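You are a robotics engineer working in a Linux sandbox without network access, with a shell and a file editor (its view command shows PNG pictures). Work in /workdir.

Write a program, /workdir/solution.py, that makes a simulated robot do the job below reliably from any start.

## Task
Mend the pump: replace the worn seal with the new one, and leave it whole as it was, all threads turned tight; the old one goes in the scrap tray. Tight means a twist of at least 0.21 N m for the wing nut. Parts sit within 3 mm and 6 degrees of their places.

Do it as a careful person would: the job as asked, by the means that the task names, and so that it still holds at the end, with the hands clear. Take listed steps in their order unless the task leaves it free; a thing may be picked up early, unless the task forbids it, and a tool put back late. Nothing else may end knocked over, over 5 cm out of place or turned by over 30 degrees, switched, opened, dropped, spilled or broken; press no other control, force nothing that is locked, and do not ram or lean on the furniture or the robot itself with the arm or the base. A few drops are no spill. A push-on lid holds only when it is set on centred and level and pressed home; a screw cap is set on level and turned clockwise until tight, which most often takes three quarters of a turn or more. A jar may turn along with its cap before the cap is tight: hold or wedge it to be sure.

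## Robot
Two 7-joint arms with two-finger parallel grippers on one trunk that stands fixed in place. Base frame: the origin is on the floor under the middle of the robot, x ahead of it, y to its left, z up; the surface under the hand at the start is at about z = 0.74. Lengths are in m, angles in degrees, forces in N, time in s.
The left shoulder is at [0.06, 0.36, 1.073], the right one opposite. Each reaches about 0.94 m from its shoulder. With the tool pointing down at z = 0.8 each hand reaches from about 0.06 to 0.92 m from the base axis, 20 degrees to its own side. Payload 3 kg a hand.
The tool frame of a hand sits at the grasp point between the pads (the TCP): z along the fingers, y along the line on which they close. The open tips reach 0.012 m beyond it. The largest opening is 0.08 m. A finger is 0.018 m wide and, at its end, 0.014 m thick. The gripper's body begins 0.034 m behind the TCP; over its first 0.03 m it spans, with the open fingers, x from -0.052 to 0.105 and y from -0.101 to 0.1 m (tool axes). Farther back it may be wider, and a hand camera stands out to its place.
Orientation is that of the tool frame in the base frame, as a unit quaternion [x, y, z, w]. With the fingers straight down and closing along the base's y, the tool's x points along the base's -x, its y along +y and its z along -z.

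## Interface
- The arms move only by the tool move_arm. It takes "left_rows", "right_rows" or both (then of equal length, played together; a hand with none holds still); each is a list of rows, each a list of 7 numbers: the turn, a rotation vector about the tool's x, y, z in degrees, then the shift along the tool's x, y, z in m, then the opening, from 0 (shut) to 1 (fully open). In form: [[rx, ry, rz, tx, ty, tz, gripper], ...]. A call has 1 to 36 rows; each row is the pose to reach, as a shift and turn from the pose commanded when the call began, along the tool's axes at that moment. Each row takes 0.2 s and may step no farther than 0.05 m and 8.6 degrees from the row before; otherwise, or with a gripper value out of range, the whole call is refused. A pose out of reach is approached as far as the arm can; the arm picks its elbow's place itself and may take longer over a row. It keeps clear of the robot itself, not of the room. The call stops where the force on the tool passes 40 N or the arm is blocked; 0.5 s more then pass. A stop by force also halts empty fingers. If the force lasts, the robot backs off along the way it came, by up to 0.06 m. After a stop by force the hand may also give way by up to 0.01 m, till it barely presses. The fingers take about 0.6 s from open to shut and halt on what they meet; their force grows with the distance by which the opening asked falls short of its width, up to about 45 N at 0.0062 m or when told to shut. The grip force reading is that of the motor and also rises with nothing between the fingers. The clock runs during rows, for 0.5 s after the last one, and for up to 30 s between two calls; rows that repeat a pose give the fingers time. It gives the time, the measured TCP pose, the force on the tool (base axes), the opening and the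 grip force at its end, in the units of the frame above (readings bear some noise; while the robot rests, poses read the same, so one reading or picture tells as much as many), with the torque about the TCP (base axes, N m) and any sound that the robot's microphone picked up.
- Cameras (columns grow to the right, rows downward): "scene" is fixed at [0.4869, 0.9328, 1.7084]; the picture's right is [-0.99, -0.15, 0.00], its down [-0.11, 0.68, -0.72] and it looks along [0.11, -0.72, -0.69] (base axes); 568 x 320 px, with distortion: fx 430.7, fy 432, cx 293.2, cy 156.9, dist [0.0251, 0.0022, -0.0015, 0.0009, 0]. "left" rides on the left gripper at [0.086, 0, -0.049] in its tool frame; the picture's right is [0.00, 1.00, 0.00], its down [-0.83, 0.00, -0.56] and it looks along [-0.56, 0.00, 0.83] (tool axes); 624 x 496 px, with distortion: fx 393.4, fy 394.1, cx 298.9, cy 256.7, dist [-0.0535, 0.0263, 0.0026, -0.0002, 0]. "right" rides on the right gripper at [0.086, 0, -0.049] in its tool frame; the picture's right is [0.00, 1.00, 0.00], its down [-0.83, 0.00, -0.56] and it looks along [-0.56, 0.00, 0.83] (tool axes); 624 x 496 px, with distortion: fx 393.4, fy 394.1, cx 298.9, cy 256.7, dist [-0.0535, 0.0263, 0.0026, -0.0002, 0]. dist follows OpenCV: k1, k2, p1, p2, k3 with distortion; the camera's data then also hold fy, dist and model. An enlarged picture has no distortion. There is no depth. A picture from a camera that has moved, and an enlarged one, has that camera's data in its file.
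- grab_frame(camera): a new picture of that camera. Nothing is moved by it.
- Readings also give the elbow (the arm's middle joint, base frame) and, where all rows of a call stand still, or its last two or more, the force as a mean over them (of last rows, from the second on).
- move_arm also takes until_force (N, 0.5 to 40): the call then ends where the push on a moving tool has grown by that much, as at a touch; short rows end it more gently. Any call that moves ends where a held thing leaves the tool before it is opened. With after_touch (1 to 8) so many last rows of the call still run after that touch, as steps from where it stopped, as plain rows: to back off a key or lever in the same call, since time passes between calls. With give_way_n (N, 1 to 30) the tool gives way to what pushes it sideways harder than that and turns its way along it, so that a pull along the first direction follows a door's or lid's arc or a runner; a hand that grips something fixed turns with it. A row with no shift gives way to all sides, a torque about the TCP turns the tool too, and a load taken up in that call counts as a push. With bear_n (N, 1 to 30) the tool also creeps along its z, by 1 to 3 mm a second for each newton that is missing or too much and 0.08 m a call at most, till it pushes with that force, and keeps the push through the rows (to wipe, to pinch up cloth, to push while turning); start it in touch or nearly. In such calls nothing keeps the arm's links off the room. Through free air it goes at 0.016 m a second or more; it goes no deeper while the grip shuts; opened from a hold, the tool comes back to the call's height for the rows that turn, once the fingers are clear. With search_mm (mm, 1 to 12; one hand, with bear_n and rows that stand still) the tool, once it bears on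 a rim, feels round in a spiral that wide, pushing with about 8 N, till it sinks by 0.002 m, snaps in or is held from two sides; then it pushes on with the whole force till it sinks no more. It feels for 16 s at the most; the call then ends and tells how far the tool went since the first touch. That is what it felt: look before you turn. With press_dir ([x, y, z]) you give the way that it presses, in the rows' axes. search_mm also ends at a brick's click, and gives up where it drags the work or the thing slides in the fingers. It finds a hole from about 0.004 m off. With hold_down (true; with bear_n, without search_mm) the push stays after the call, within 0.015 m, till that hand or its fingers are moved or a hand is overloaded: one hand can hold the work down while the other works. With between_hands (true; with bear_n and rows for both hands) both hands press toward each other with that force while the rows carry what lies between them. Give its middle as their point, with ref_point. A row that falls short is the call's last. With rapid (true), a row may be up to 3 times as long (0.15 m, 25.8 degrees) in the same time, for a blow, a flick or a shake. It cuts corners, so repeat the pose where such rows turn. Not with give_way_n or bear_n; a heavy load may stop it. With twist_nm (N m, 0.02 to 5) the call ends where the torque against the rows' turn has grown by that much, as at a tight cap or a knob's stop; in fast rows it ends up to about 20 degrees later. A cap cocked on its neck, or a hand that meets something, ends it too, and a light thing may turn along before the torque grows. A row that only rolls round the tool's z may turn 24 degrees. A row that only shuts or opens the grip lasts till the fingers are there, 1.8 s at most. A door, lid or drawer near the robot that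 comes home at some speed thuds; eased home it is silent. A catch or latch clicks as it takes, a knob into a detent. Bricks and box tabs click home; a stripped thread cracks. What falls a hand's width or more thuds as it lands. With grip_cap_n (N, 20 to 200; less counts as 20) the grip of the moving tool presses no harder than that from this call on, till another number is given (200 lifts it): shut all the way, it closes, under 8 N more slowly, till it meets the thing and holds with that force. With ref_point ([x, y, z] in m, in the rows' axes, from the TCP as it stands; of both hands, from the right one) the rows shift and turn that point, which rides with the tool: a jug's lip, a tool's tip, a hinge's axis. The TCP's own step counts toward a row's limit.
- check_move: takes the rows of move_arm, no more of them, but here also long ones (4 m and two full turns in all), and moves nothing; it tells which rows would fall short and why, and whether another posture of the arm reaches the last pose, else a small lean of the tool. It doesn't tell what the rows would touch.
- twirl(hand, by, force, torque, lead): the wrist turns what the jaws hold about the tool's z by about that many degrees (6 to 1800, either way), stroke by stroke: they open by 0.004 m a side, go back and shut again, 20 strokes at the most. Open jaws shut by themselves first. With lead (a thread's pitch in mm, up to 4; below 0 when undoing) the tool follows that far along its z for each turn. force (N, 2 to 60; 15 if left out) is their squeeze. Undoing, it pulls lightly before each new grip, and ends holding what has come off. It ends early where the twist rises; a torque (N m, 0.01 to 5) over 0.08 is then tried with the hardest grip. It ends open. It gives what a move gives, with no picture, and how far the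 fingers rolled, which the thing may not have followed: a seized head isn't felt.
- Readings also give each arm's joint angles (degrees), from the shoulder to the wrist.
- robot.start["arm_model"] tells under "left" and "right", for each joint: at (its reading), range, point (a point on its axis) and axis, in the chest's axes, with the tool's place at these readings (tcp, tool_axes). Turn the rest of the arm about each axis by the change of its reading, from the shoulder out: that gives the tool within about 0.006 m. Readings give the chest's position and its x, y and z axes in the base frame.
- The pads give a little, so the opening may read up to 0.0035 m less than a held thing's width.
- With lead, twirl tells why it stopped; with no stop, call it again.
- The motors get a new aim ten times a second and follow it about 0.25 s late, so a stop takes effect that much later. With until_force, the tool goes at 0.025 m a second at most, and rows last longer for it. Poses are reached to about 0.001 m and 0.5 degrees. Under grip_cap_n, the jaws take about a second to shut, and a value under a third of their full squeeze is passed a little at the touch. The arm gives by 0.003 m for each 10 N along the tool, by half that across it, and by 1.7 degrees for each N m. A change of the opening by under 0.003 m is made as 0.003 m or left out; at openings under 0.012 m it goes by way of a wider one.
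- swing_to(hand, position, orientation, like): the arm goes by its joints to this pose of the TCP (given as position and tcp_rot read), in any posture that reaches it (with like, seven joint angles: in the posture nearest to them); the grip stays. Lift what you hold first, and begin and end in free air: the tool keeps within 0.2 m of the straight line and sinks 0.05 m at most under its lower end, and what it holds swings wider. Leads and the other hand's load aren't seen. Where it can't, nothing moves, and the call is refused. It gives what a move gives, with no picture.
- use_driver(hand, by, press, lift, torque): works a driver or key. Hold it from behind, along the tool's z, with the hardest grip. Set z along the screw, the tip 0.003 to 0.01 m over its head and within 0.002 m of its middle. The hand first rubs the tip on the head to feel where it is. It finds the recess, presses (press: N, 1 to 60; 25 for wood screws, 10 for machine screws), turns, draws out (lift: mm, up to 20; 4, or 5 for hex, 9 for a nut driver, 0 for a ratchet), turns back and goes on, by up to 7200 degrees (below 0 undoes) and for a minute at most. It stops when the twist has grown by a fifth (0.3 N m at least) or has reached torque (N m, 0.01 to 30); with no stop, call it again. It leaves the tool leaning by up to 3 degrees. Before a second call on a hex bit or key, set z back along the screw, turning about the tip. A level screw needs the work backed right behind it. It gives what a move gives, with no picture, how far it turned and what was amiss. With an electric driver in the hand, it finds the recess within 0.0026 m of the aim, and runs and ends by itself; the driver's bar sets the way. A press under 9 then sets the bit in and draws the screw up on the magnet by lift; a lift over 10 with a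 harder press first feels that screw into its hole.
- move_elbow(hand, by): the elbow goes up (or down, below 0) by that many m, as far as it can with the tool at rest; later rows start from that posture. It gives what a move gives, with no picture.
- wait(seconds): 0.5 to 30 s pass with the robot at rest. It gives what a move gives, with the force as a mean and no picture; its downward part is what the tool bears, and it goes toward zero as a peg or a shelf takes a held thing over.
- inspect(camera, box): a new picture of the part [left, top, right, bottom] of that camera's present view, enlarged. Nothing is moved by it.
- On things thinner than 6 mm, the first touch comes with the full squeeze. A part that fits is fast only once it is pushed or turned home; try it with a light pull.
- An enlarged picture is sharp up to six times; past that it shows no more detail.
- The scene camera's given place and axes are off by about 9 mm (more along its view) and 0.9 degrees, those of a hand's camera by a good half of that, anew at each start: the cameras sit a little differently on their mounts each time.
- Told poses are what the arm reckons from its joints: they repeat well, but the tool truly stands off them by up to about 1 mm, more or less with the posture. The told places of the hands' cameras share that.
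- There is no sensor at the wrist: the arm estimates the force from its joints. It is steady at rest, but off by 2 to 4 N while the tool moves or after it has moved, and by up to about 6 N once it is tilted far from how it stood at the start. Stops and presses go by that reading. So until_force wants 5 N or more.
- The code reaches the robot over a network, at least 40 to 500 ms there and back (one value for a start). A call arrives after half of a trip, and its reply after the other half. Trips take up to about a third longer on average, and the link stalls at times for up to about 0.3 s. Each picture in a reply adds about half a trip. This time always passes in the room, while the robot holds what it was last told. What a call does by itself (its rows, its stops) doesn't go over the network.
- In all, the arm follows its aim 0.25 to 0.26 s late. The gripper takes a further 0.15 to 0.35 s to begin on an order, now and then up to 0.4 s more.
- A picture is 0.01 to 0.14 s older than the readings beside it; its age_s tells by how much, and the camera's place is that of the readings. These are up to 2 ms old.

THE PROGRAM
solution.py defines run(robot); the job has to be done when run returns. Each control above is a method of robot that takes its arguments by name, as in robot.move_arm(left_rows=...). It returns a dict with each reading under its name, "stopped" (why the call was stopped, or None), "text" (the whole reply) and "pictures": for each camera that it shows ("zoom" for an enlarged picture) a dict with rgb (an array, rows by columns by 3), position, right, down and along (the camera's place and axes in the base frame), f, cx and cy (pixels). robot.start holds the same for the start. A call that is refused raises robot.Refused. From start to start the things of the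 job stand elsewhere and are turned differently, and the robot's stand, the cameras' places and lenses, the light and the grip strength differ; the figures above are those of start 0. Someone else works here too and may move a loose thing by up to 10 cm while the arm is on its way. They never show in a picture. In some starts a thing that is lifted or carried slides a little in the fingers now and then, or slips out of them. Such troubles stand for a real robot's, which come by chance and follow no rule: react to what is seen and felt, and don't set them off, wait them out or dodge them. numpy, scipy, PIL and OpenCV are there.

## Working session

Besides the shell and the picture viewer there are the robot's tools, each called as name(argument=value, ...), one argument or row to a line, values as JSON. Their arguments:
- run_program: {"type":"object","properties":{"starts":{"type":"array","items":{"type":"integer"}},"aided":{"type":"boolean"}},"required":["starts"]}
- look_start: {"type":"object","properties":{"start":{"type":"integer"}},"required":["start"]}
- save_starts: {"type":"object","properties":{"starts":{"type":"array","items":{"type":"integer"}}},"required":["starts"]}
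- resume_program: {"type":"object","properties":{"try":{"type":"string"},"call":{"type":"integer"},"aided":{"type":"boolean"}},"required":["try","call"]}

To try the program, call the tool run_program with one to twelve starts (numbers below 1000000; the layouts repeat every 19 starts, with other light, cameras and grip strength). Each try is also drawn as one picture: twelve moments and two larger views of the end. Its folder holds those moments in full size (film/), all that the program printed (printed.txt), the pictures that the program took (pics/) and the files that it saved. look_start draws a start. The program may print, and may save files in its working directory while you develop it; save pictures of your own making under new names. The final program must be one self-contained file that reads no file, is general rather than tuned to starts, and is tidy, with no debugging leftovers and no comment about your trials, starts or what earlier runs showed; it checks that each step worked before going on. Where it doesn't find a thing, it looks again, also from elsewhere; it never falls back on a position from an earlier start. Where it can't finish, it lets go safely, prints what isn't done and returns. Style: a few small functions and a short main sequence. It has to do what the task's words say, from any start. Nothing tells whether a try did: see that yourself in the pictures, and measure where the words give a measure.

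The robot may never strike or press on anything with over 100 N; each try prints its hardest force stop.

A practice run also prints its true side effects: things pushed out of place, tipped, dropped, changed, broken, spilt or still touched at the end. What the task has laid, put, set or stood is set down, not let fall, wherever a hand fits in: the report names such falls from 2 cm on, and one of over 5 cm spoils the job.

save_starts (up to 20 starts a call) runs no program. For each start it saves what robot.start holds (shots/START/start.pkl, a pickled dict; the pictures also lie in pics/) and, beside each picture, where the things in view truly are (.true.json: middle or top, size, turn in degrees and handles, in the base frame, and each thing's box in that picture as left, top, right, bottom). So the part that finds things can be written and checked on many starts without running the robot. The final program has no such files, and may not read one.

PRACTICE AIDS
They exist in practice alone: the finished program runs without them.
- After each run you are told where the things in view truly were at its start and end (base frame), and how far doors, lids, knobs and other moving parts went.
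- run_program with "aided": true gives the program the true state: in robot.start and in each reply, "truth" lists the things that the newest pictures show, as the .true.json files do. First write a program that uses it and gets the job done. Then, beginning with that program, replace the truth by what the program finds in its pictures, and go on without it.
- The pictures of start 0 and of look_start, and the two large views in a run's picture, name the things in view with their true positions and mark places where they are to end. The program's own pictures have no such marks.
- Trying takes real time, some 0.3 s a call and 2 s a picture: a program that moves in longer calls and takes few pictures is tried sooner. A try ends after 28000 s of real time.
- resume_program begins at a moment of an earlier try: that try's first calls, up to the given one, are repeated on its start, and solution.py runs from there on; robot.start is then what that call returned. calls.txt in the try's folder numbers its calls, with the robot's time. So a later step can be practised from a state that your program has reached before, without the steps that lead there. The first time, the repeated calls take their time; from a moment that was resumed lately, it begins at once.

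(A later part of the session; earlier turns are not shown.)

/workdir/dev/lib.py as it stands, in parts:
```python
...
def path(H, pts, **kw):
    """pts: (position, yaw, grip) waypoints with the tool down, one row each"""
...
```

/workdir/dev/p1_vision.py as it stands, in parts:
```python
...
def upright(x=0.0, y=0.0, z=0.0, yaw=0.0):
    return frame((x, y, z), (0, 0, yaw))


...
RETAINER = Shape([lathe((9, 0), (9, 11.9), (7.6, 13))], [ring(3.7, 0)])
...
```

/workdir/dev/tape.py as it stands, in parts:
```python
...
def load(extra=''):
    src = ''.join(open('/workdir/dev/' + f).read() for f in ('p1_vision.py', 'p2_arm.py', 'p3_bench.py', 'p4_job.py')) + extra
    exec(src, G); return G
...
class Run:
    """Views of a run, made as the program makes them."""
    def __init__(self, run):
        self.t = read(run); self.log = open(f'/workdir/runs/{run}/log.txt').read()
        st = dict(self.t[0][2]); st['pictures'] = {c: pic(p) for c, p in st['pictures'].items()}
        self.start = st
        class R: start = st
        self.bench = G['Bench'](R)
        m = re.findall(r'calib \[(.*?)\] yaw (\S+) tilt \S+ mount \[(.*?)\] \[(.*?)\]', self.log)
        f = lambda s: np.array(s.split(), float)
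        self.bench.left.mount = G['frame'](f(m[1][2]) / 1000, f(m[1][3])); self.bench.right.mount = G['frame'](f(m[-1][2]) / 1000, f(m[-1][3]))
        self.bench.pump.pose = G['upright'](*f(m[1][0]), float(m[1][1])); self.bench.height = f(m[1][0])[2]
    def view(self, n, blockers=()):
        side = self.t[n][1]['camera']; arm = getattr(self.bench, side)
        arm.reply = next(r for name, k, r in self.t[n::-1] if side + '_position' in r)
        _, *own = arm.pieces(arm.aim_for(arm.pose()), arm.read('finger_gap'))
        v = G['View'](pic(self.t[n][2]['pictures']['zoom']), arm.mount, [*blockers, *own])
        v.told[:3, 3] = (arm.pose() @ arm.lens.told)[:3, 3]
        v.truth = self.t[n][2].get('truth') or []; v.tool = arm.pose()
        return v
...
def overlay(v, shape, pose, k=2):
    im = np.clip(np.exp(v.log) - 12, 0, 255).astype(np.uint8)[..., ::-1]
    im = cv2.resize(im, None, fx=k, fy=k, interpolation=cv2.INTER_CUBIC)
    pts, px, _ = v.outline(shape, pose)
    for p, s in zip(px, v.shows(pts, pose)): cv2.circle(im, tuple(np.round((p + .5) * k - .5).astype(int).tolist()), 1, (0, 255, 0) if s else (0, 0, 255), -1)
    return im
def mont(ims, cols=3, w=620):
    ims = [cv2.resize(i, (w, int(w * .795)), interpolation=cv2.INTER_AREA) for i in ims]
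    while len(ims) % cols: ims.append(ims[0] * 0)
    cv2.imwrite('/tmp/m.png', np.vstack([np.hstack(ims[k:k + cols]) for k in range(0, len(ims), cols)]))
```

```bash
cd /workdir; grep -n "^[a-zA-Z]" runs/039_start7/log.txt | cut -c1-140 | head -20; awk '$1>=312 && $1<=349 || $1>=455 && $1<=461' runs/039_start7/log.txt | cut -c1-175
```

```text
107:inject wing nut 3 at row 8 of 15 [0.704 0.289 0.788] 
109:Trying again: the wing nut 3 left the fingers
125:found wing nut 3 [719. 248. 748.] tilt 0 in 26 calls TRUE [0.719, 0.25, 0.748] yaw -15.0 tilt 0
145:inject retainer at row 2 of 15 [0.644 0.153 0.804] 
147:Trying again: the retainer left the fingers
153:found retainer [604. 154. 746.] tilt 179 in 7 calls 
184:Trying again: the worn seal is not where it was
191:found worn seal [504. 175. 747.] tilt 0 in 9 calls TRUE [0.504, 0.176, 0.747] yaw -89.0 tilt 0
230:inject impeller at row 5 of 16 [0.685 0.188 0.86 ] 
232:Trying again: the impeller left the fingers
238:found impeller [666. 223. 749.] tilt 0 in 28 calls TRUE [0.666, 0.225, 0.749] yaw -91.0 tilt 0
262:inject retainer at row 10 of 24 [0.519 0.106 0.78 ] 
264:Trying again: the retainer left the fingers
270:found retainer [538.  85. 749.] tilt 85 in 5 calls TRUE [0.538, 0.087, 0.749] yaw -9.0 tilt 86
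287:found retainer [415.  69. 750.] tilt 90 in 5 calls TRUE [0.416, 0.07, 0.749] yaw 71.0 tilt 90
290:Trying again: the left hand did not get to its aim: out of reach
296:found retainer [415.  69. 750.] tilt 90 in 5 calls TRUE [0.416, 0.07, 0.749] yaw 71.0 tilt 90
313:found retainer [425.  69. 746.] tilt 0 in 5 calls TRUE [0.426, 0.07, 0.747] yaw 122.0 tilt 0
323:Trying again: the retainer sits askew in the fingers
334:found retainer [544. 209. 746.] tilt 0 in 5 calls TRUE [0.544, 0.21, 0.747] yaw 123.0 tilt 0
    313 scan retainer span 0.12 tiles 1: 0.74 [0.4215 0.0664 0.749 ] yaw -109.4 tilt 90;
  314 761s l travel<lookout n14 [0.4039 0.0251 0.9301] [-0.2  0.3 75. ] F [1.2, -1.1, -0.3] Tz 0.13 gap 0.0799  
    315 confirm retainer [0.4211 0.0664 0.7499] yaw -109.8 tilt 90 [0.72 0.7 ] TRUE [0.416, 0.07, 0.749] yaw 71.0 tilt 90
  316 770s l travel<take n36 [0.3889 0.0673 0.8291] [ -10.5  -29.4 -138.7] F [1.1, -2.2, 1.3] Tz 0.15 gap 0.03  
  317 772s l travel<take n12 [0.3866 0.0725 0.8226] [ -11.4  -33.5 -168.9] F [-0.6, 0.4, -0.2] Tz 0.07 gap 0.03  
  317 hunt retainer from [0.4211 0.0664 0.7499] yaw -109.8 tilt 90
  318 779s l travel<lookout n33 [0.3407 0.0694 0.9899] [-0.3  0.1 -0.2] F [0.5, -2.9, -1.3] Tz -0.01 gap 0.0797  
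    320 scan retainer span 0.12 tiles 1: 0.75 [0.4216 0.0665 0.749 ] yaw -109.5 tilt 90;
  321 784s l travel<lookout n14 [0.4044 0.0258 0.93  ] [-0.3  0.2 75. ] F [1.9, -2.4, -0.5] Tz -0.03 gap 0.0797  
    322 confirm retainer [0.4209 0.0663 0.75  ] yaw -110.5 tilt 90 [0.73 0.67] TRUE [0.416, 0.07, 0.749] yaw 71.0 tilt 90
  323 790s l travel<take n20 [0.3993 0.075  0.8045] [ -7.2 -18.6 -20.5] F [0.7, -0.5, 0.8] Tz 0.1 gap 0.03  
    324 spot retainer span 0.008 agree 0.77 [0.4204 0.0665 0.75  ] yaw -109.6 tilt 90 moved [-0.6  0.2  0. ] TRUE [0.416, 0.07, 0.749] yaw 71.0 tilt 90
  325 792s l settle<take n2 [0.4078 0.072  0.7781] [ -6.9 -18.7 -19.5] F [0.6, -1.6, -0.7] Tz 0.15 gap 0.03  
  326 swing err [ 0.4  0.7 -0.4] 
  327 795s l lower<take n9 [0.414 0.069 0.758] [ -6.9 -18.7 -19.5] F [2.2, -2.1, 1.8] Tz 0.03 gap 0.03  
  328 797s l grip<take n2 [0.414 0.069 0.758] [ -6.9 -18.7 -19.5] F [2.1, -2.2, 1.7] Tz 0.04 gap 0.0167  
  329 798s l pick<fetch n3 [0.4059 0.0717 0.7815] [ -7.  -18.7 -19.6] F [0.8, -1.1, -0.7] Tz 0.13 gap 0.0167  
  330 801s l travel<set_down n12 [0.4284 0.0678 0.7747] [ 13.8  37.3 -20.2] F [0.6, -2.1, -1.5] Tz 0.01 gap 0.0167  
  331 803s l lower<set_down n8 [0.4279 0.0669 0.7559] [ 13.8  37.3 -20.2] F [-1.2, -2.6, 1.5] Tz -0.15 gap 0.0167  
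  332 805s l grip<let_go n2 [0.4279 0.0669 0.7559] [ 13.8  37.3 -20.2] F [-1.2, -2.6, 1.6] Tz -0.13 gap 0.0278  
  333 806s l let_go<set_down n3 [0.4585 0.0565 0.7946] [ 13.9  37.3 -20.2] F [-0.6, -2.7, -2.3] Tz -0.13 gap 0.0278  
  333 hunt retainer from [0.4246 0.0681 0.74  ] yaw -107.2 tilt 0
  334 809s l travel<lookout n12 [0.3496 0.0686 0.9907] [0.1 0.  0.1] F [1.0, -1.3, -0.3] Tz -0.01 gap 0.0799  
    336 scan retainer span 0.12 tiles 1: 0.81 [0.4261 0.069  0.74  ] yaw -106.2 tilt 1;
  337 814s l travel<lookout n14 [0.4142 0.0257 0.9298] [-0.2  0.  75. ] F [2.6, -2.4, 0.0] Tz 0.02 gap 0.0799  
    338 confirm retainer [0.4254 0.0691 0.7408] yaw -110.7 tilt 1 [0.76 0.82] TRUE [0.426, 0.07, 0.747] yaw 122.0 tilt 0
  339 820s l travel<take n17 [0.4252 0.0691 0.8049] [ -0.1   0.1 -20.7] F [2.1, -1.8, 0.6] Tz 0.04 gap 0.0278  
    340 spot retainer span 0.008 agree 0.80 [0.4261 0.0685 0.74  ] yaw -110.7 tilt 0 moved [ 0.7 -0.6  0. ] TRUE [0.426, 0.07, 0.747] yaw 122.0 tilt 0
  341 822s l settle<take n2 [0.4257 0.069  0.7761] [ -0.1   0.1 -20.6] F [2.1, -2.9, 0.1] Tz -0.05 gap 0.0278  
  342 swing err [-0.5  0.4 -0.4] 
  343 825s l lower<take n9 [0.4261 0.0685 0.7547] [ -0.1   0.1 -20.7] F [-0.3, -2.8, 1.6] Tz 0.02 gap 0.0278  
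  344 826s l grip<take n2 [0.426  0.0685 0.7547] [ -0.1   0.1 -20.7] F [-0.5, -2.6, 1.5] Tz 0.04 gap 0.017  
  345 828s l pick<fetch n3 [0.4262 0.0688 0.7792] [ -0.1   0.2 -20.7] F [0.7, -3.7, -0.7] Tz 0.05 gap 0.017  
  346 832s l travel<bring n19 [0.724  0.1088 0.855 ] [ -0.   -0.1 -20.3] F [0.0, -1.7, 0.2] Tz 0.03 gap 0.017  
    347 held retainer agree 0.26 [0.724  0.1088 0.8407] yaw -110.3 tilt 0 TRUE [0.724, 0.111, 0.846] yaw 122.0 tilt 0
  348 836s l travel<set_down n15 [0.5445 0.2085 0.7724] [  0.    0.  -19.8] F [1.3, -1.6, 0.8] Tz 0.03 gap 0.017  
  349 839s l lower<set_down n8 [0.5448 0.2087 0.7547] [  0.    0.  -19.8] F [1.2, -1.0, 1.4] Tz 0.01 gap 0.017  
  455 swing err [ 0.2  0.2 -0.1] 
  456 1018s l lower<slide_on n18 [0.7252 0.1082 0.8422] [ -0.   -0.1 -19.1] F [-0.4, -1.9, -1.7] Tz 0.05 gap 0.0324  
  457 1019s l grip<let_go n2 [0.725  0.1081 0.8403] [ -0.   -0.1 -19.1] F [0.0, -1.6, 1.2] Tz 0.03 gap 0.0443  
  458 1020s l let_go<leave n3 [0.725  0.1089 0.8903] [ -0.   -0.1 -19.1] F [2.6, -1.7, -1.7] Tz 0.03 gap 0.0443  
    459 spot casing span 0.004 agree 0.54 [0.7252 0.1075 0.792 ] yaw -0.8 tilt 0 moved [ 0.4 -0.8  0. ] TRUE [0.726, 0.11, 0.823] yaw -91.0 tilt 0
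  460 1030s l travel<take n34 [0.6942 0.2327 0.8209] [  -8.8  -32.5 -167.6] F [1.5, -1.0, 1.1] Tz 0.15 gap 0.0162  
  460 hunt wing nut 3 from [0.719  0.2485 0.74  ] yaw -15.5 tilt 0
  461 1037s l travel<lookout n32 [0.644  0.2488 0.9899] [ 0.2 -0.1  0.2] F [1.8, -2.0, -0.7] Tz 0.09 gap 0.0797  
```

```bash
cd /workdir; awk '$1>=228 && $1<=266' runs/039_start12/log.txt | cut -c1-175; grep calib runs/039_start7/log.txt | grep mount | cut -c1-170; cat > /tmp/a.py <<'E'
import sys; sys.path.insert(0,'/workdir/dev')
from tape import *
globals().update(load())
ims=[]
R = Run('039_start12')
for n in range(227, 268):
    if R.t[n][0] == 'inspect' and n not in (227, 243, 259):
        im = cv2.imdecode(R.t[n][2]['pictures']['zoom']['rgb'],1)[...,::-1].copy(); cv2.putText(im, str(n), (10, 40), 0, 1.2, (255, 255, 255), 2)
        if n in (229, 232, 247, 249, 250, 251, 263, 265): ims.append(im)
R = Run('039_start7')
ims.append(overlay(R.view(347), RETAINER, upright(0.724, 0.1088, 0.8385, 0), 1.5))
mont(ims, 3, 620)
E
python3 /tmp/a.py
```

```text
  228 602s r travel<lookout n14 [ 0.6028 -0.0544  0.9301] [ -0.    0.2 -74.9] F [-0.6, -0.6, 1.0] Tz 0.02 gap 0.0798  
    229 confirm new seal [ 0.6099 -0.1047  0.753 ] yaw 152.1 tilt 90 [0.58 0.45] TRUE [0.613, -0.099, 0.751] yaw 153.0 tilt 90
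  230 606s r travel<travel n15 [ 0.3598 -0.4195  1.0802] [0.1 0.  0.1] F [0.4, 0.4, -0.3] Tz -0.1 gap 0.0798  
  231 611s l travel<take n19 [ 0.6133 -0.0987  0.8048] [ 0.1 -0.1 61.8] F [0.5, -0.2, 0.2] Tz 0.16 gap 0.036  
    232 spot new seal span 0.008 agree 0.60 [ 0.6096 -0.1055  0.753 ] yaw 154.7 tilt 90 moved [-0.3 -0.8  0. ] TRUE [0.613, -0.099, 0.751] yaw 153.0 tilt 90
  233 613s l settle<take n2 [ 0.6129 -0.0985  0.7775] [ 0.1 -0.1 64.5] F [-0.2, 0.1, 1.2] Tz 0.27 gap 0.036  
  234 swing err [-0.4 -0.3  0.1] 
  235 616s l lower<take n9 [ 0.6126 -0.0991  0.7554] [ 0.1 -0.1 65. ] F [0.2, -0.5, 1.3] Tz 0.3 gap 0.036  
  236 618s l grip<take n2 [ 0.6125 -0.0991  0.7554] [ 0.1 -0.1 64.9] F [0.2, -0.2, 1.1] Tz 0.29 gap 0.022  
  237 619s l pick<fetch n3 [ 0.6125 -0.0988  0.7808] [ 0.1 -0.1 64.9] F [0.2, -0.5, 1.7] Tz -0.12 gap 0.022  
  238 624s l travel<set_down n18 [ 0.6    -0.1714  0.7742] [ -7.  -18.9 -19.8] F [-0.6, -1.9, 1.0] Tz 0.3 gap 0.022  
  239 626s l lower<set_down n8 [ 0.6003 -0.1716  0.7564] [ -7.1 -18.9 -19.8] F [0.8, -1.6, 3.4] Tz 0.45 gap 0.022  
  240 627s l grip<let_go n2 [ 0.6003 -0.172   0.7554] [ -6.7 -18.5 -19.9] F [0.1, -0.9, 0.5] Tz 0.24 gap 0.033  
  241 628s l let_go<set_down n3 [ 0.584  -0.1658  0.8025] [ -6.7 -18.6 -19.8] F [-0.2, -1.3, -0.4] Tz 0.23 gap 0.033  
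  241 hunt new seal from [ 0.5949 -0.1697  0.7399] yaw 76.2 tilt 0
  242 633s l travel<travel n21 [0.3598 0.4196 1.0798] [-0.  -0.2 -0.2] F [0.0, -0.4, 1.2] Tz -0.03 gap 0.033  
  243 636s r travel<lookout n11 [ 0.5198 -0.1697  0.9899] [0.1 0.  0.1] F [-0.7, -0.4, 0.2] Tz -0.12 gap 0.0798  
    245 scan new seal span 0.12 tiles 1: 0.67 [ 0.6144 -0.1776  0.7519] yaw -109.9 tilt 89;
  246 641s r travel<lookout n14 [ 0.5963 -0.1315  0.9298] [ -0.2   0.1 -75.2] F [0.3, -1.6, 0.0] Tz 0.04 gap 0.0798  
    247 confirm new seal [ 0.614  -0.1774  0.7527] yaw -108.5 tilt 91 [0.58 0.44] TRUE [0.607, -0.175, 0.751] yaw 70.0 tilt 90
  248 645s r travel<travel n14 [ 0.3601 -0.4193  1.0803] [-0.2 -0.1 -0.1] F [0.0, 0.6, -0.1] Tz -0.17 gap 0.0798  
  249 654s l travel<take n36 [ 0.5768 -0.1653  0.8197] [ -13.1  -37.8 -198.7] F [0.1, -2.3, 0.0] Tz 0.36 gap 0.036  
  250 655s l travel<take n2 [ 0.5769 -0.1647  0.7963] [ -13.1  -37.8 -198.7] F [-0.4, -1.3, -0.1] Tz 0.46 gap 0.036  
    251 spot new seal span 0.008 agree 0.64 [ 0.6134 -0.1775  0.7527] yaw -109.6 tilt 91 moved [-0.5 -0.1  0. ] TRUE [0.607, -0.175, 0.751] yaw 70.0 tilt 90
  252 656s l settle<take n2 [ 0.5937 -0.1703  0.7747] [ -13.9  -37.4 -200.1] F [-0.2, -0.5, 0.9] Tz 0.27 gap 0.036  
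  253 swing err [ 0.1  0.  -0.2] 
  254 660s l lower<take n9 [ 0.6071 -0.1752  0.7579] [ -13.7  -37.5 -200. ] F [-0.8, -1.7, -0.4] Tz 0.43 gap 0.036  
  255 661s l grip<take n2 [ 0.6071 -0.1753  0.7578] [ -13.7  -37.5 -200. ] F [-1.0, -2.0, -0.3] Tz 0.43 gap 0.0218  
  256 662s l pick<fetch n3 [ 0.5917 -0.1693  0.7767] [ -13.7  -37.5 -200. ] F [-0.1, -1.5, -1.5] Tz 0.37 gap 0.0218  
  257 664s l travel<set_down n32 [ 0.5918 -0.1702  0.7813] [ -13.   -36.  -185.5] F [0.1, -2.5, 0.5] Tz 0.39 gap 0.0  stopped in row 4 (left hand): the held thing left the too
  257 hunt new seal from [ 0.5984 -0.172   0.7759] yaw -99.2 tilt 88
  258 672s l travel<travel n35 [0.36   0.421  1.0792] [-0.1 -0.2  0.2] F [-0.4, -0.2, 2.0] Tz 0.03 gap 0.0  
  259 675s r travel<lookout n11 [ 0.5169 -0.1715  0.9895] [-0.2 -0.1 -0.1] F [-1.3, -0.8, 1.1] Tz 0.02 gap 0.0798  
    261 scan new seal span 0.12 tiles 1: 0.93 [ 0.5619 -0.1618  0.7399] yaw -94.6 tilt 2;
  262 679s r travel<lookout n14 [ 0.5509 -0.1193  0.9291] [ -0.1   0.1 -75.1] F [0.3, -1.2, 0.9] Tz 0.07 gap 0.0798  
    263 confirm new seal [ 0.5618 -0.1618  0.7404] yaw -94.2 tilt 3 [0.93 0.45] TRUE [0.561, -0.163, 0.747] yaw 117.0 tilt 0
  264 684s r travel<travel n14 [ 0.3599 -0.4199  1.08  ] [-0.3 -0.2  0. ] F [-1.3, -0.1, -0.6] Tz -0.07 gap 0.0798  
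  265 689s l travel<take n20 [ 0.5619 -0.1612  0.8061] [ -0.1   0.  -24.2] F [-0.6, -0.5, 0.3] Tz 0.24 gap 0.033  
    266 spot new seal span 0.008 agree 0.80 [ 0.5609 -0.1619  0.7399] yaw -94.2 tilt 0 moved [-0.9 -0.1  0. ] TRUE [0.561, -0.163, 0.747] yaw 117.0 tilt 0
    23 calib [0.7248 0.1083 0.74  ] yaw -0.2 tilt 0 mount [-0.4026 -3.8663  0.3868] [-0.3181  0.6462  0.2844] [0.57 0.58 0.58 0.55 0.59 0.58 0.55 0.5 ] 
    27 calib [0.7248 0.1083 0.74  ] yaw -0.2 tilt 0 mount [-0.3951 -3.8671  0.388 ] [-0.3193  0.6443  0.2837] [0.57 0.58 0.58 0.55 0.59 0.58 0.55 0.5 ] 
    34 calib [0.7248 0.1083 0.74  ] yaw -0.2 tilt 0 mount [-1.8797 -0.4016  9.3218] [0.0381 0.5367 0.7336] [0.61 0.6  0.6 ] 
```

View /tmp/m.png

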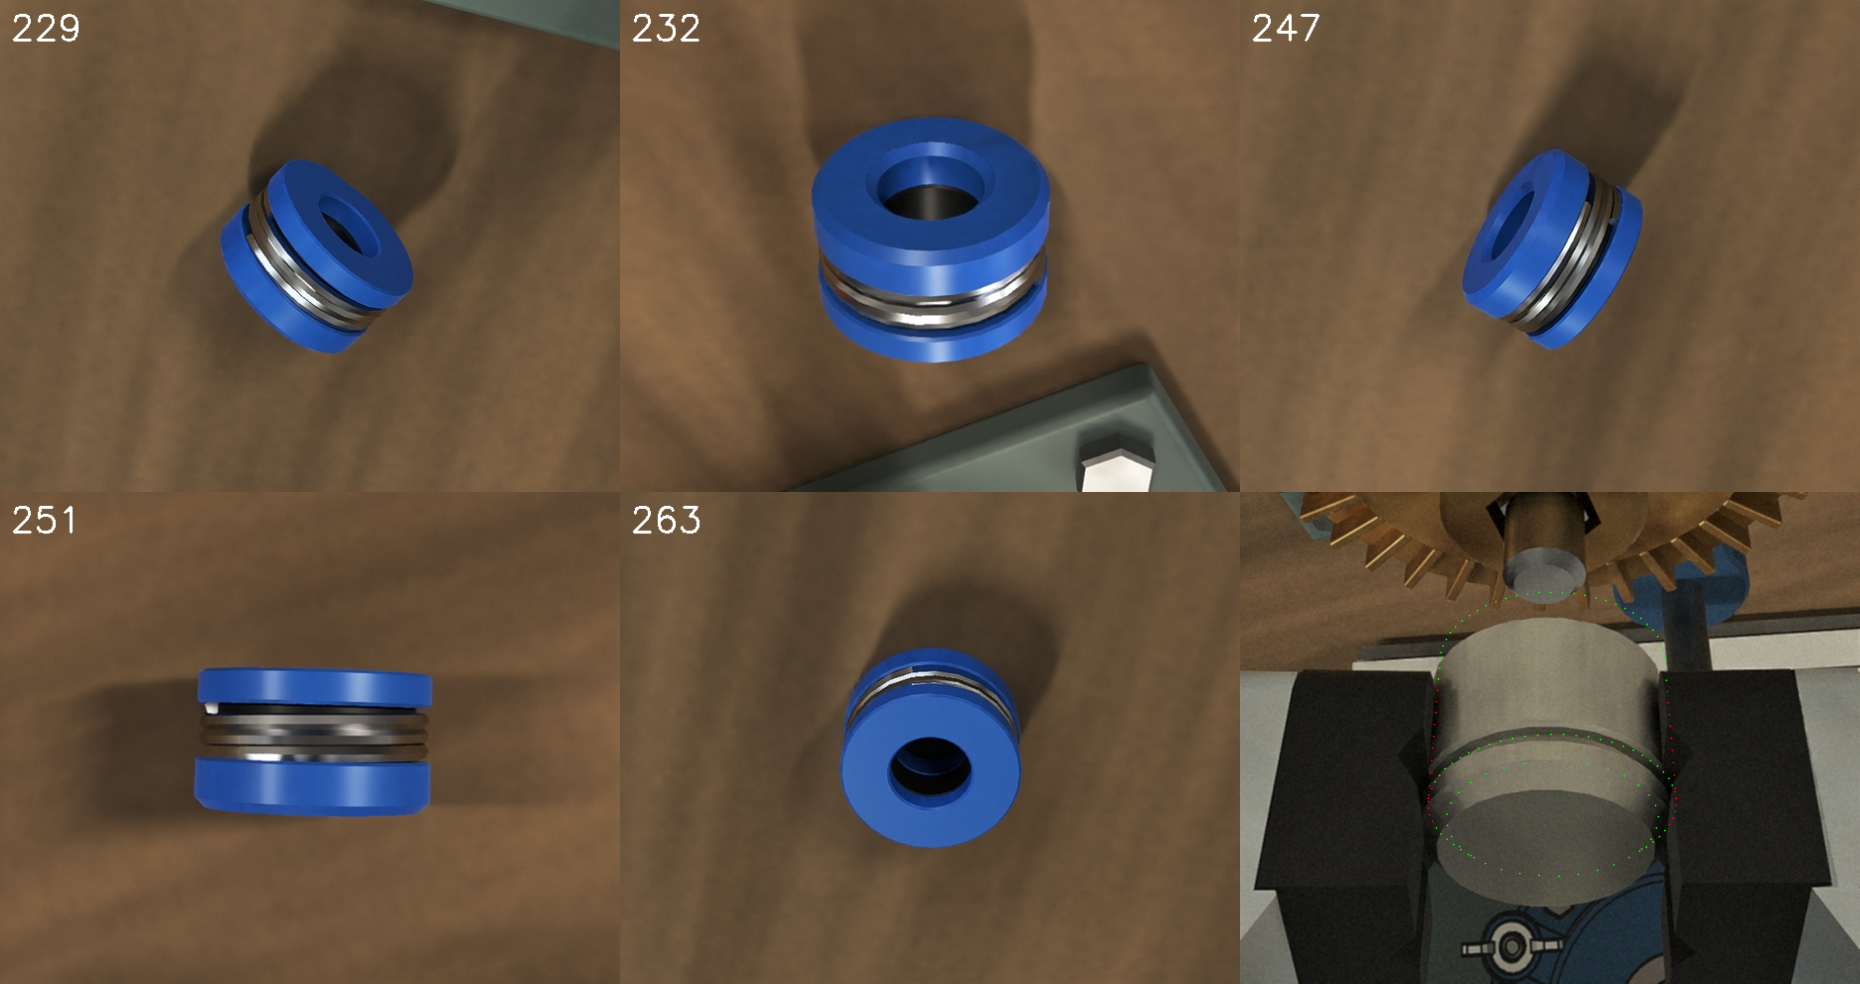

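```bash
cd /workdir/dev; cat p1_vision.py
```

```text
"""Replace the worn seal of a small pump.

Every thing on the bench is a set of convex solids. Their edges are fitted to the pictures of the
hand cameras, and the same solids tell where a hand has room. The hand cameras are calibrated on
the pump. Shapes are given in mm, everything else in m and degrees.
"""
from contextlib import suppress
from dataclasses import dataclass, replace
from itertools import product

import cv2
import numpy as np
from scipy.optimize import least_squares
from scipy.spatial import ConvexHull
from scipy.spatial.transform import Rotation

HOVER = 0.05    # from this far back a hand looks at what it is about to take
PITCH = 0.001   # of the studs' thread
THREAD = 0.0065  # how far a wing nut rises before it is free
TIGHT = 0.55    # the rise of the wrist's twist at which a nut is tight, with room for the error of that reading
SEEN = 0.42     # the agreement of outline and picture from which a thing counts as seen


class Trouble(Exception):
    """A step did not work."""


class Lost(Trouble):
    """A thing cannot be found."""


# Geometry

def frame(place=(0, 0, 0), turn=(0, 0, 0)):
    """A 4x4 pose from a place and a rotation vector."""
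    pose = np.eye(4)
    pose[:3, :3] = Rotation.from_rotvec(turn, degrees=True).as_matrix()
    pose[:3, 3] = place
    return pose


def upright(x=0.0, y=0.0, z=0.0, yaw=0.0):
    return frame((x, y, z), (0, 0, yaw))


def carry(pose, points):
    return np.asarray(points) @ pose[:3, :3].T + pose[:3, 3]


def between(a, b):
    """Pose b in the frame of pose a."""
    return np.linalg.inv(a) @ b


def nudged(pose, shift=(0, 0, 0), turn=(0, 0, 0)):
    """A pose shifted, and turned on the spot, along the axes of the base."""
    return frame(pose[:3, 3] + shift, turn) @ frame(-pose[:3, 3]) @ pose


def turn_of(pose):
    return Rotation.from_matrix(pose[:3, :3]).as_rotvec(degrees=True)


def yaw_of(pose):
    return np.degrees(np.arctan2(pose[1, 0], pose[0, 0]))


def tilt_of(pose):
    return np.degrees(np.arccos(np.clip(pose[2, 2], -1, 1)))


def grid(span, step):
    """Level shifts that cover a square."""
    ticks = np.arange(-round(span / step), round(span / step) + 1) * step
    return np.stack(np.meshgrid(ticks, ticks, 0.0), axis=-1).reshape(-1, 3)


def ring(radius, z, x=0.0, y=0.0, sides=32):
    angle = np.arange(sides) * 2 * np.pi / sides
    return np.c_[x + radius * np.cos(angle), y + radius * np.sin(angle), np.full(sides, z)]


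def oblong(x, y, radius, z):
    """The rim of a rectangle with round corners."""
    rim = carry(upright(yaw=9), ring(radius, z, sides=20))
    return rim + np.sign(rim) * (x - radius, y - radius, 0)


def lathe(*profile, **where):
    return np.vstack([ring(radius, z, **where) for radius, z in profile])


def box(xs, ys, zs):
    return np.array(list(product(xs, ys, zs)), float)


class Shape:
    """Convex solids and the rims of holes in them, with points along their edges. Ragged solids have none."""

    def __init__(self, solids, rims=(), spacing=1.0, ragged=()):
        hulls = [ConvexHull(np.asarray(solid) / 1000) for solid in (*solids, *ragged)]
        self.faces = [np.unique(hull.equations.round(7), axis=0) for hull in hulls]
        self.tops = {hull.max_bound[2] for hull in hulls}
        self.corners = np.vstack([hull.points for hull in hulls])
        self.middle = (self.corners.min(axis=0) + self.corners.max(axis=0)) / 2
        self.radius = np.linalg.norm(self.corners - self.middle, axis=1).max()
        edges = [edge for hull in hulls[:len(solids)] for edge in self.hull_edges(hull)]
        for rim in rims:
            edges += [(a, b, (0, 0, 1), (0, 0, -1), True) for a, b in zip(rim / 1000, np.roll(rim, 1, 0) / 1000)]
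        rows = []
        for a, b, left, right, sharp in edges:
            length = np.linalg.norm(b - a)
            count = max(1, round(length * 1000 / spacing))
            rows += [[*(a + (b - a) * (k + 0.5) / count), *(b - a) / length, *left, *right, sharp]
                     for k in range(count)]
        self.edges = np.array(rows)
        self.skin = np.vstack([self.edges[::len(rows) // 400 + 1, :3], *(solid / 1000 for solid in ragged)])

    @staticmethod
    def hull_edges(hull):
        for i, neighbours in enumerate(hull.neighbors):
            for k, j in enumerate(neighbours):
                left, right = hull.equations[i, :3], hull.equations[j, :3]
                if i < j and left @ right < 0.9999:
                    a, b = hull.points[np.delete(hull.simplices[i], k)]
                    yield a, b, left, right, left @ right < 0.85

    def distance(self, points):
        """How far points lie outside the solids, at least."""
        return np.min([(points @ faces[:, :3].T + faces[:, 3]).max(axis=-1) for faces in self.faces], axis=0)

    def passage(self, points, ways, margin):
        """What share of their ways points go before they have left the solids behind for good."""
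        share = np.zeros(len(points))
        for faces in self.faces:
            change = ways @ faces[:, :3].T + 1e-12
            cross = (margin - points @ faces[:, :3].T - faces[:, 3]) / change
            enter, leave = np.where(change < 0, cross, 0).max(axis=1), np.where(change > 0, cross, 1).min(axis=1)
            share = np.maximum(share, leave * (enter < leave))
        return share

    def hides(self, points, eye):
        return self.passage(points, eye - points, -0.0001) > 0

    def outline(self, eye):
        """The edge points that show from a place, and the directions of their edges."""
        points, along, left, right, sharp = np.split(self.edges, [3, 6, 9, 12], axis=1)
        left, right = ((eye - points) * left).sum(axis=1) > 0, ((eye - points) * right).sum(axis=1) > 0
        shown = (left != right) | (left & (sharp[:, 0] > 0))
        shown[shown] = ~self.hides(points[shown], eye)
        return points[shown], along[shown]


# The things

STUDS = [(51 * np.cos(angle), 51 * np.sin(angle)) for angle in np.radians([115, -115, 0])]
JIG = ([box((-71.5, 71.5), (-71.5, 71.5), (0, 5.5)), lathe((54, 5.5), (54, 14)), lathe((37.6, 41), (37.6, 52)),
        lathe((4.5, 49), (4.5, 81), sides=12), lathe((3.5, 81), (3.5, 91), sides=12)]
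       + [lathe((8.6, 42), (8.6, 52), x=x, y=y, sides=20) for x, y in STUDS]
       + [lathe((2.8, 52), (2.8, 88), x=x, y=y, sides=10) for x, y in STUDS])
CASING = ([lathe((37.8, 0), (37.8, 24.5), (36.3, 26)), lathe((17, 26), (17, 56)), lathe((18.5, 56), (18.5, 62)),
           lathe((10.7, -30), (10.7, -57.7), sides=20)[:, ::-1] + (0, 0, 12)]
          + [lathe((8.3, 0), (8.3, 26.3), x=x, y=y, sides=20) for x, y in STUDS])
WING = np.array([(x, y, z) for y in (-1.4, 1.4)
                 for x, z in [(5.2, 1.5), (9, 1.5), (14.5, 8.5), (14.5, 14.7), (13, 17), (9, 17), (7, 14.7), (5.2, 8.5)]])
WALLS = [np.vstack([box((-46, 46), (36, 39), (0,)), box((-46, 46), (41, 44), (19.8,))]),
         np.vstack([box((47, 50), (-35, 35), (0,)), box((52, 54.8), (-35, 35), (19.8,))])]

WHOLE_PUMP = Shape(JIG + [solid + (0, 0, 52) for solid in CASING]
                   + [lathe((6.6, 78), (6.6, 87), x=x, y=y, sides=16) for x, y in STUDS], [ring(11.8, 114)], 2.5)
BARE_PUMP = Shape(JIG, [ring(12, 52)], 2.5, [lathe((30, 14), (30, 41), sides=16)])
COVER = Shape(CASING, [ring(11.8, 62)] + [ring(3.5, 26.3, x, y, 12) for x, y in STUDS], 2)
NUT = Shape([lathe((6.6, 0), (6.6, 9), sides=24), WING, WING * (-1, 1, 1)],
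            [ring(3.3, z, sides=24) for z in (0, 9)], 0.6)
RETAINER = Shape([lathe((9, 0), (9, 11.9), (7.6, 13))], [ring(3.7, 0)])
IMPELLER = Shape([lathe((22, 3), (22, 6)), lathe((9.5, 6), (9.5, 17.5))], [ring(5.35, 18, sides=6)],
                 ragged=[lathe((29, 0), (29, 5.3))])
HEXAGON = Shape([], [ring(5.35, 18, sides=6)], 0.3, [lathe((9.5, 6), (9.5, 17.5))])
SEAL = Shape([lathe((12, 0), (12, 14))], [ring(5.3, 0), ring(5.3, 14)])
TRAY = Shape([], [oblong(55, 44.2, 11, 20), oblong(50.3, 39.5, 6, 0)], 3,
             [*WALLS, *(wall * (-1, -1, 1) for wall in WALLS), box((-47, 47), (-36, 36), (0, 4))])
LEAFLET = Shape([np.vstack([box((0, 193), (-210, 210), (0,)), box((141,), (-210, 210), (265,))])], spacing=8)

# Weights of log red, green and blue, and a constant, by which a colour is told from the bench's
BLUE, NOT_BLUE, RED, PALE = (-1, 0, 1, -0.45), (1, 0, -1, 0.45), (1, -1, 0, -0.45), (-1, 0, 1, -0.18)


@dataclass(eq=False)
class Thing:
    name: str
    shape: Shape
    symmetry: float = 0       # the least turn that leaves it as it was; 0 where it is round
    tint: tuple = ()          # its colour, where that matters
    patch: tuple = ()         # points of it that have this colour
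    seat: np.ndarray = None   # its pose in the pump's frame
    grip: float = 0.0         # the height of the TCP over its foot when it is held
    width: float = 0.0        # the finger gap then
    play: float = 0.011       # how much wider the fingers open around it
    falls: tuple = ()         # the tilt and roll of each way in which it may lie after a fall
    pose: np.ndarray = None

    @property
    def opening(self):
        return self.width + self.play if tilt_of(self.pose) < 40 else 2 * self.shape.radius + 0.008

    @property
    def middle(self):
        return carry(self.pose, self.shape.middle)

    def distance(self, points):
        return self.shape.distance(carry(np.linalg.inv(self.pose), points))

    def hides(self, points, eye):
        inward = np.linalg.inv(self.pose)
        return self.shape.hides(carry(inward, points), carry(inward, eye))

    def attitudes(self):
        """Its poses when it stands or lies at the origin."""
        for tilt, roll in ((0, 0), *self.falls):
            pose = frame(turn=(tilt, 0, 0)) @ upright(yaw=roll)
            pose[:3, 3] -= (*carry(pose, self.shape.middle * (0, 0, 1))[:2], carry(pose, self.shape.corners)[:, 2].min())
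            turns = 360 if tilt % 180 else self.symmetry
            yield from (upright(yaw=yaw_of(self.pose) + turn) @ pose for turn in np.arange(-turns / 2, turns / 2 + 1, 10))


def make_things():
    seal = dict(patch=ring(9, 13, sides=6), seat=upright(z=0.049), grip=0.0165, width=0.0223, falls=[(90, 0)])
    things = [
        Thing('pump', BARE_PUMP, 360, BLUE, ring(28, 78, sides=8)),
        Thing('leaflet', LEAFLET, 120, PALE, box((70,), (-120, -40, 40, 120), (130,))),
        Thing('tray', TRAY, 180, RED, ring(25, 12, sides=6)),
        Thing('casing', COVER, 360, BLUE, ring(28, 26, sides=8), upright(z=0.052), 0.050, 0.033),
        Thing('retainer', RETAINER, seat=upright(z=0.082), grip=0.0145, width=0.0167, falls=[(90, 0), (180, 0)]),
        Thing('impeller', IMPELLER, 60, seat=upright(z=0.063), grip=0.0215, width=0.0182),
        Thing('worn seal', SEAL, tint=NOT_BLUE, **seal),
        Thing('new seal', SEAL, tint=BLUE, **seal)]
    things += [Thing(f'wing nut {n + 1}', NUT, 180, seat=upright(x / 1000, y / 1000, 0.078), grip=0.014, width=0.011,
                     play=0.0055, falls=[(90, 20), (90, -20), (180, 0)]) for n, (x, y) in enumerate(STUDS)]
    return {thing.name: thing for thing in things}


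# Seeing

class View:
    """An enlarged picture, with the correction of its camera's place and the things that block it."""

    def __init__(self, picture, mount=np.eye(4), blockers=()):
        self.told = frame(picture['position'], Rotation.from_matrix(
            np.c_[picture['right'], picture['down'], picture['along']]).as_rotvec(degrees=True))
        self.mount, self.blockers = mount, [replace(thing) for thing in blockers]
        self.f, self.centre = picture['f'], np.array([picture['cx'], picture['cy']])
        self.log = np.log(np.asarray(picture['rgb'], np.float32) + 12)

    def eye(self, pose=np.eye(4)):
        return between(pose, self.told @ self.mount)[:3, 3]

    def project(self, points, pose=np.eye(4)):
        seen = carry(between(self.told @ self.mount, pose), points)
        return self.centre + self.f * seen[..., :2] / np.maximum(seen[..., 2:], 0.01)

    def scale(self, shape, pose):
        """Pixels to a metre at a thing."""
        return self.f / max(0.03, carry(between(self.told @ self.mount, pose), shape.middle)[2])

    def shows(self, points, pose=np.eye(4)):
        pixels = self.project(points, pose)
        shown = np.all((pixels > 3) & (pixels < np.array(self.log.shape[1::-1]) - 4), axis=-1)
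        for other in self.blockers:
            shown[shown] = ~other.hides(carry(pose, points[shown]), self.eye())
        return shown

    def tinted(self, thing, wood, shifts=np.zeros((1, 3))):
        """For each shift of a thing, whether the picture has its colour there."""
        colours = sample(self.log, self.project(carry(thing.pose, thing.patch / 1000) + shifts[:, None]))
        return np.median((colours - wood) @ thing.tint[:3], axis=1) + thing.tint[3] > 0

    def busy(self, points):
        """Whether the picture has edges of several directions at points, as wood grain has not."""
        corners = sum(cv2.cornerMinEigenVal(plane, 7) for plane in cv2.split(cv2.GaussianBlur(self.log, (0, 0), 1)))
        return sample(cv2.dilate(corners, np.ones((9, 9)))[..., None], self.project(points))[..., 0] > 0.05 ** 2

    def outline(self, shape, pose):
        """A shape's edge points with their pixels and the normals of the edges there."""
        points, along = shape.outline(self.eye(pose))
        pixels = self.project(points, pose)
        step = self.project(points + 1e-4 * along, pose) - pixels
        return points, pixels, step[:, ::-1] * (1, -1) / (np.linalg.norm(step, axis=1, keepdims=True) + 1e-9)

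    def directions(self, blur):
        """For each pixel the doubled angle of its edge, as a vector that is short where there is none."""
        image = cv2.GaussianBlur(self.log, (0, 0), max(1.0, blur))
        dy, dx = (slope * max(1.0, blur) for slope in np.gradient(image, axis=(0, 1)))
        field = np.dstack([(dx * dx - dy * dy).sum(axis=2), (2 * dx * dy).sum(axis=2)])
        return field / ((dx * dx + dy * dy).sum(axis=2, keepdims=True) + 0.003)

    def match(self, shape, pose, reach):
        """Pair a shape's edge points with edges of the picture within reach."""
        points, pixels, normals = self.outline(shape, pose)
        shown = self.shows(points, pose)
        points, pixels, normals = points[shown], pixels[shown], normals[shown]
        reach = max(2.0, reach * self.scale(shape, pose))
        blur, offsets = max(0.8, reach / 8), np.linspace(-reach, reach, 33)
        image = cv2.GaussianBlur(self.log, (0, 0), blur)
        ahead, behind = (sample(image, pixels[:, None] + (offsets[:, None] + shift) * normals[:, None])
                         for shift in (blur, -blur))
        contrast = np.linalg.norm(ahead - behind, axis=2)
        inner = contrast[:, 1:-1]
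        strength = ((inner >= contrast[:, :-2]) & (inner > contrast[:, 2:])) * inner / (inner + 0.15)
        each, best = np.arange(len(points)), (strength * np.exp(-1.5 * (offsets[1:-1] / reach) ** 2)).argmax(axis=1)
        before, at, after = (contrast[each, best + k] for k in range(3))
        fine = np.clip(0.5 * (before - after) / np.minimum(before - 2 * at + after, -1e-6), -1, 1)
        return points, pixels + (offsets[best + 1] + fine * reach / 16)[:, None] * normals, normals, strength[each, best]

    def agreement(self, shape, pose):
        """How well the picture's edges run along those of a shape: 0 by chance, 1 at best."""
        points, pixels, normals = self.outline(shape, pose)
        shown = self.shows(points, pose)
        field = self.directions(0.00015 * self.scale(shape, pose))
        return (sample(field, pixels[shown]) * doubled(normals[shown])).sum() / max(shown.sum(), 0.4 * len(shown), 1)


def sample(image, pixels):
    flat = np.asarray(pixels, np.float32).reshape(-1, 1, 2)
    parts = [cv2.remap(image, flat[k:k + 30000], None, cv2.INTER_LINEAR, borderMode=cv2.BORDER_REPLICATE)
             for k in range(0, len(flat), 30000)]
    return np.concatenate(parts or [image[:0, :1]]).reshape(*np.shape(pixels)[:-1], image.shape[2])


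def doubled(normals):
    return np.c_[normals[:, 0] ** 2 - normals[:, 1] ** 2, 2 * normals[:, 0] * normals[:, 1]]


def best_pose(view, shape, poses, shifts, step):
    """Of some poses, each moved by all shifts, the one whose outline suits a picture best, with its score."""
    field = view.directions(0.6 * step * view.scale(shape, poses[0]))
    field = np.pad(field[1:-1, 1:-1], ((1, 1), (1, 1), (0, 0)))
    tiles = np.round(shifts / 0.1) @ (1, 1000, 0)
    best = (0.0, poses[0])
    for tile, pose in product(np.unique(tiles), poses):
        some = shifts[tiles == tile]
        points, _, normals = view.outline(shape, frame(some.mean(axis=0)) @ pose)
        stride = len(points) // max(70, 150000 // len(shifts)) + 1
        pixels = view.project(carry(pose, points[::stride]) + some[:, None])
        scores = (sample(field, pixels) * doubled(normals[::stride])).sum(axis=2).mean(axis=1)
        if scores.max() > best[0]:
            best = (scores.max(), frame(some[scores.argmax()]) @ pose)
    return best


def search(view, thing, span, wood=None):
    """The best pose within span of where a thing is thought to be. With the bench's colour given, its own counts."""
    step = min(thing.shape.radius / 14, span / 8)
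    shifts = grid(span, step)
    if wood is not None:
        shifts = shifts[view.tinted(thing, wood, shifts)]
        shifts = shifts[view.shows(thing.middle + shifts)]
    turns = np.arange(-thing.symmetry / 2, thing.symmetry / 2 + 1, 5)
    return best_pose(view, thing.shape, [nudged(thing.pose, turn=(0, 0, turn)) for turn in turns], shifts, step)


def adjust(views, shape, matches, pose, reach, free, calibrate):
    """Move a pose along its free axes, and the camera on its mount if asked, till matched edges meet."""
    mount, sizes = views[0].mount, [view.scale(shape, pose) * reach / 4 for view in views]

    def apply(steps):
        change = np.zeros(6)
        change[list(free)] = steps[:len(free)]
        for view in views if calibrate else ():
            view.mount = mount @ frame(steps[-6:-3] / 1000, steps[-3:])
        return nudged(pose, change[:3] / 1000, change[3:])

    def misfit(steps):
        moved = apply(steps)
        errors = np.concatenate([((view.project(points, moved) - targets) * normals).sum(axis=1) / size
                                 for view, size, (points, targets, normals, _) in zip(views, sizes, matches)])
        weights = np.concatenate([match[3] for match in matches])
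        return np.r_[weights * np.sign(errors) * np.sqrt(np.log1p(errors ** 2)), 0.02 * steps]

    return apply(least_squares(misfit, np.zeros(len(free) + 6 * calibrate), max_nfev=15, diff_step=1e-4).x)


def fit(views, shape, pose, reach, free=(0, 1, 5), calibrate=False):
    """Draw a pose onto the edges in the pictures, from a first reach down to a quarter of it."""
    for share in (1, 0.7, 0.5, 0.35, 0.25):
        matches = [view.match(shape, pose, reach * share) for view in views]
        pose = adjust(views, shape, matches, pose, reach * share, free, calibrate)
    return pose


def triangulate(views, thing, span, reach, free, calibrate=False):
    """Find a thing in each of several pictures, and fit one pose to them all."""
    starts = [search(view, replace(thing, symmetry=min(30, thing.symmetry)), span)[1] for view in views]
    matches = [view.match(thing.shape, start, reach) for view, start in zip(views, starts)]
    pose = adjust(views, thing.shape, matches, thing.pose, 5 * reach, free, calibrate)
    return fit(views, thing.shape, pose, reach, free, calibrate)


def refine(view, thing, pose, free):
    """Fit a thing's place along some axes, and its turn where that shows. Gives the agreement and the pose."""
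    turn = (5,) if thing.symmetry or 40 < tilt_of(pose) < 140 else ()
    pose = fit([view], thing.shape, pose, thing.shape.radius / 12, free + turn)
    if thing.shape is IMPELLER:
        pose = pose @ upright(yaw=yaw_of(between(pose, fit([view], HEXAGON, pose, 0.001))))
    return view.agreement(thing.shape, pose), pose


def spot(view, thing, span, wood=None):
    """How well a thing shows within span of where it is thought to be, and its pose there."""
    starts = (search(view, thing, span, wood)[1], thing.pose)
    return max((refine(view, thing, start, (0, 1)) for start in starts[:1 + (wood is None)]), key=lambda find: find[0])
```

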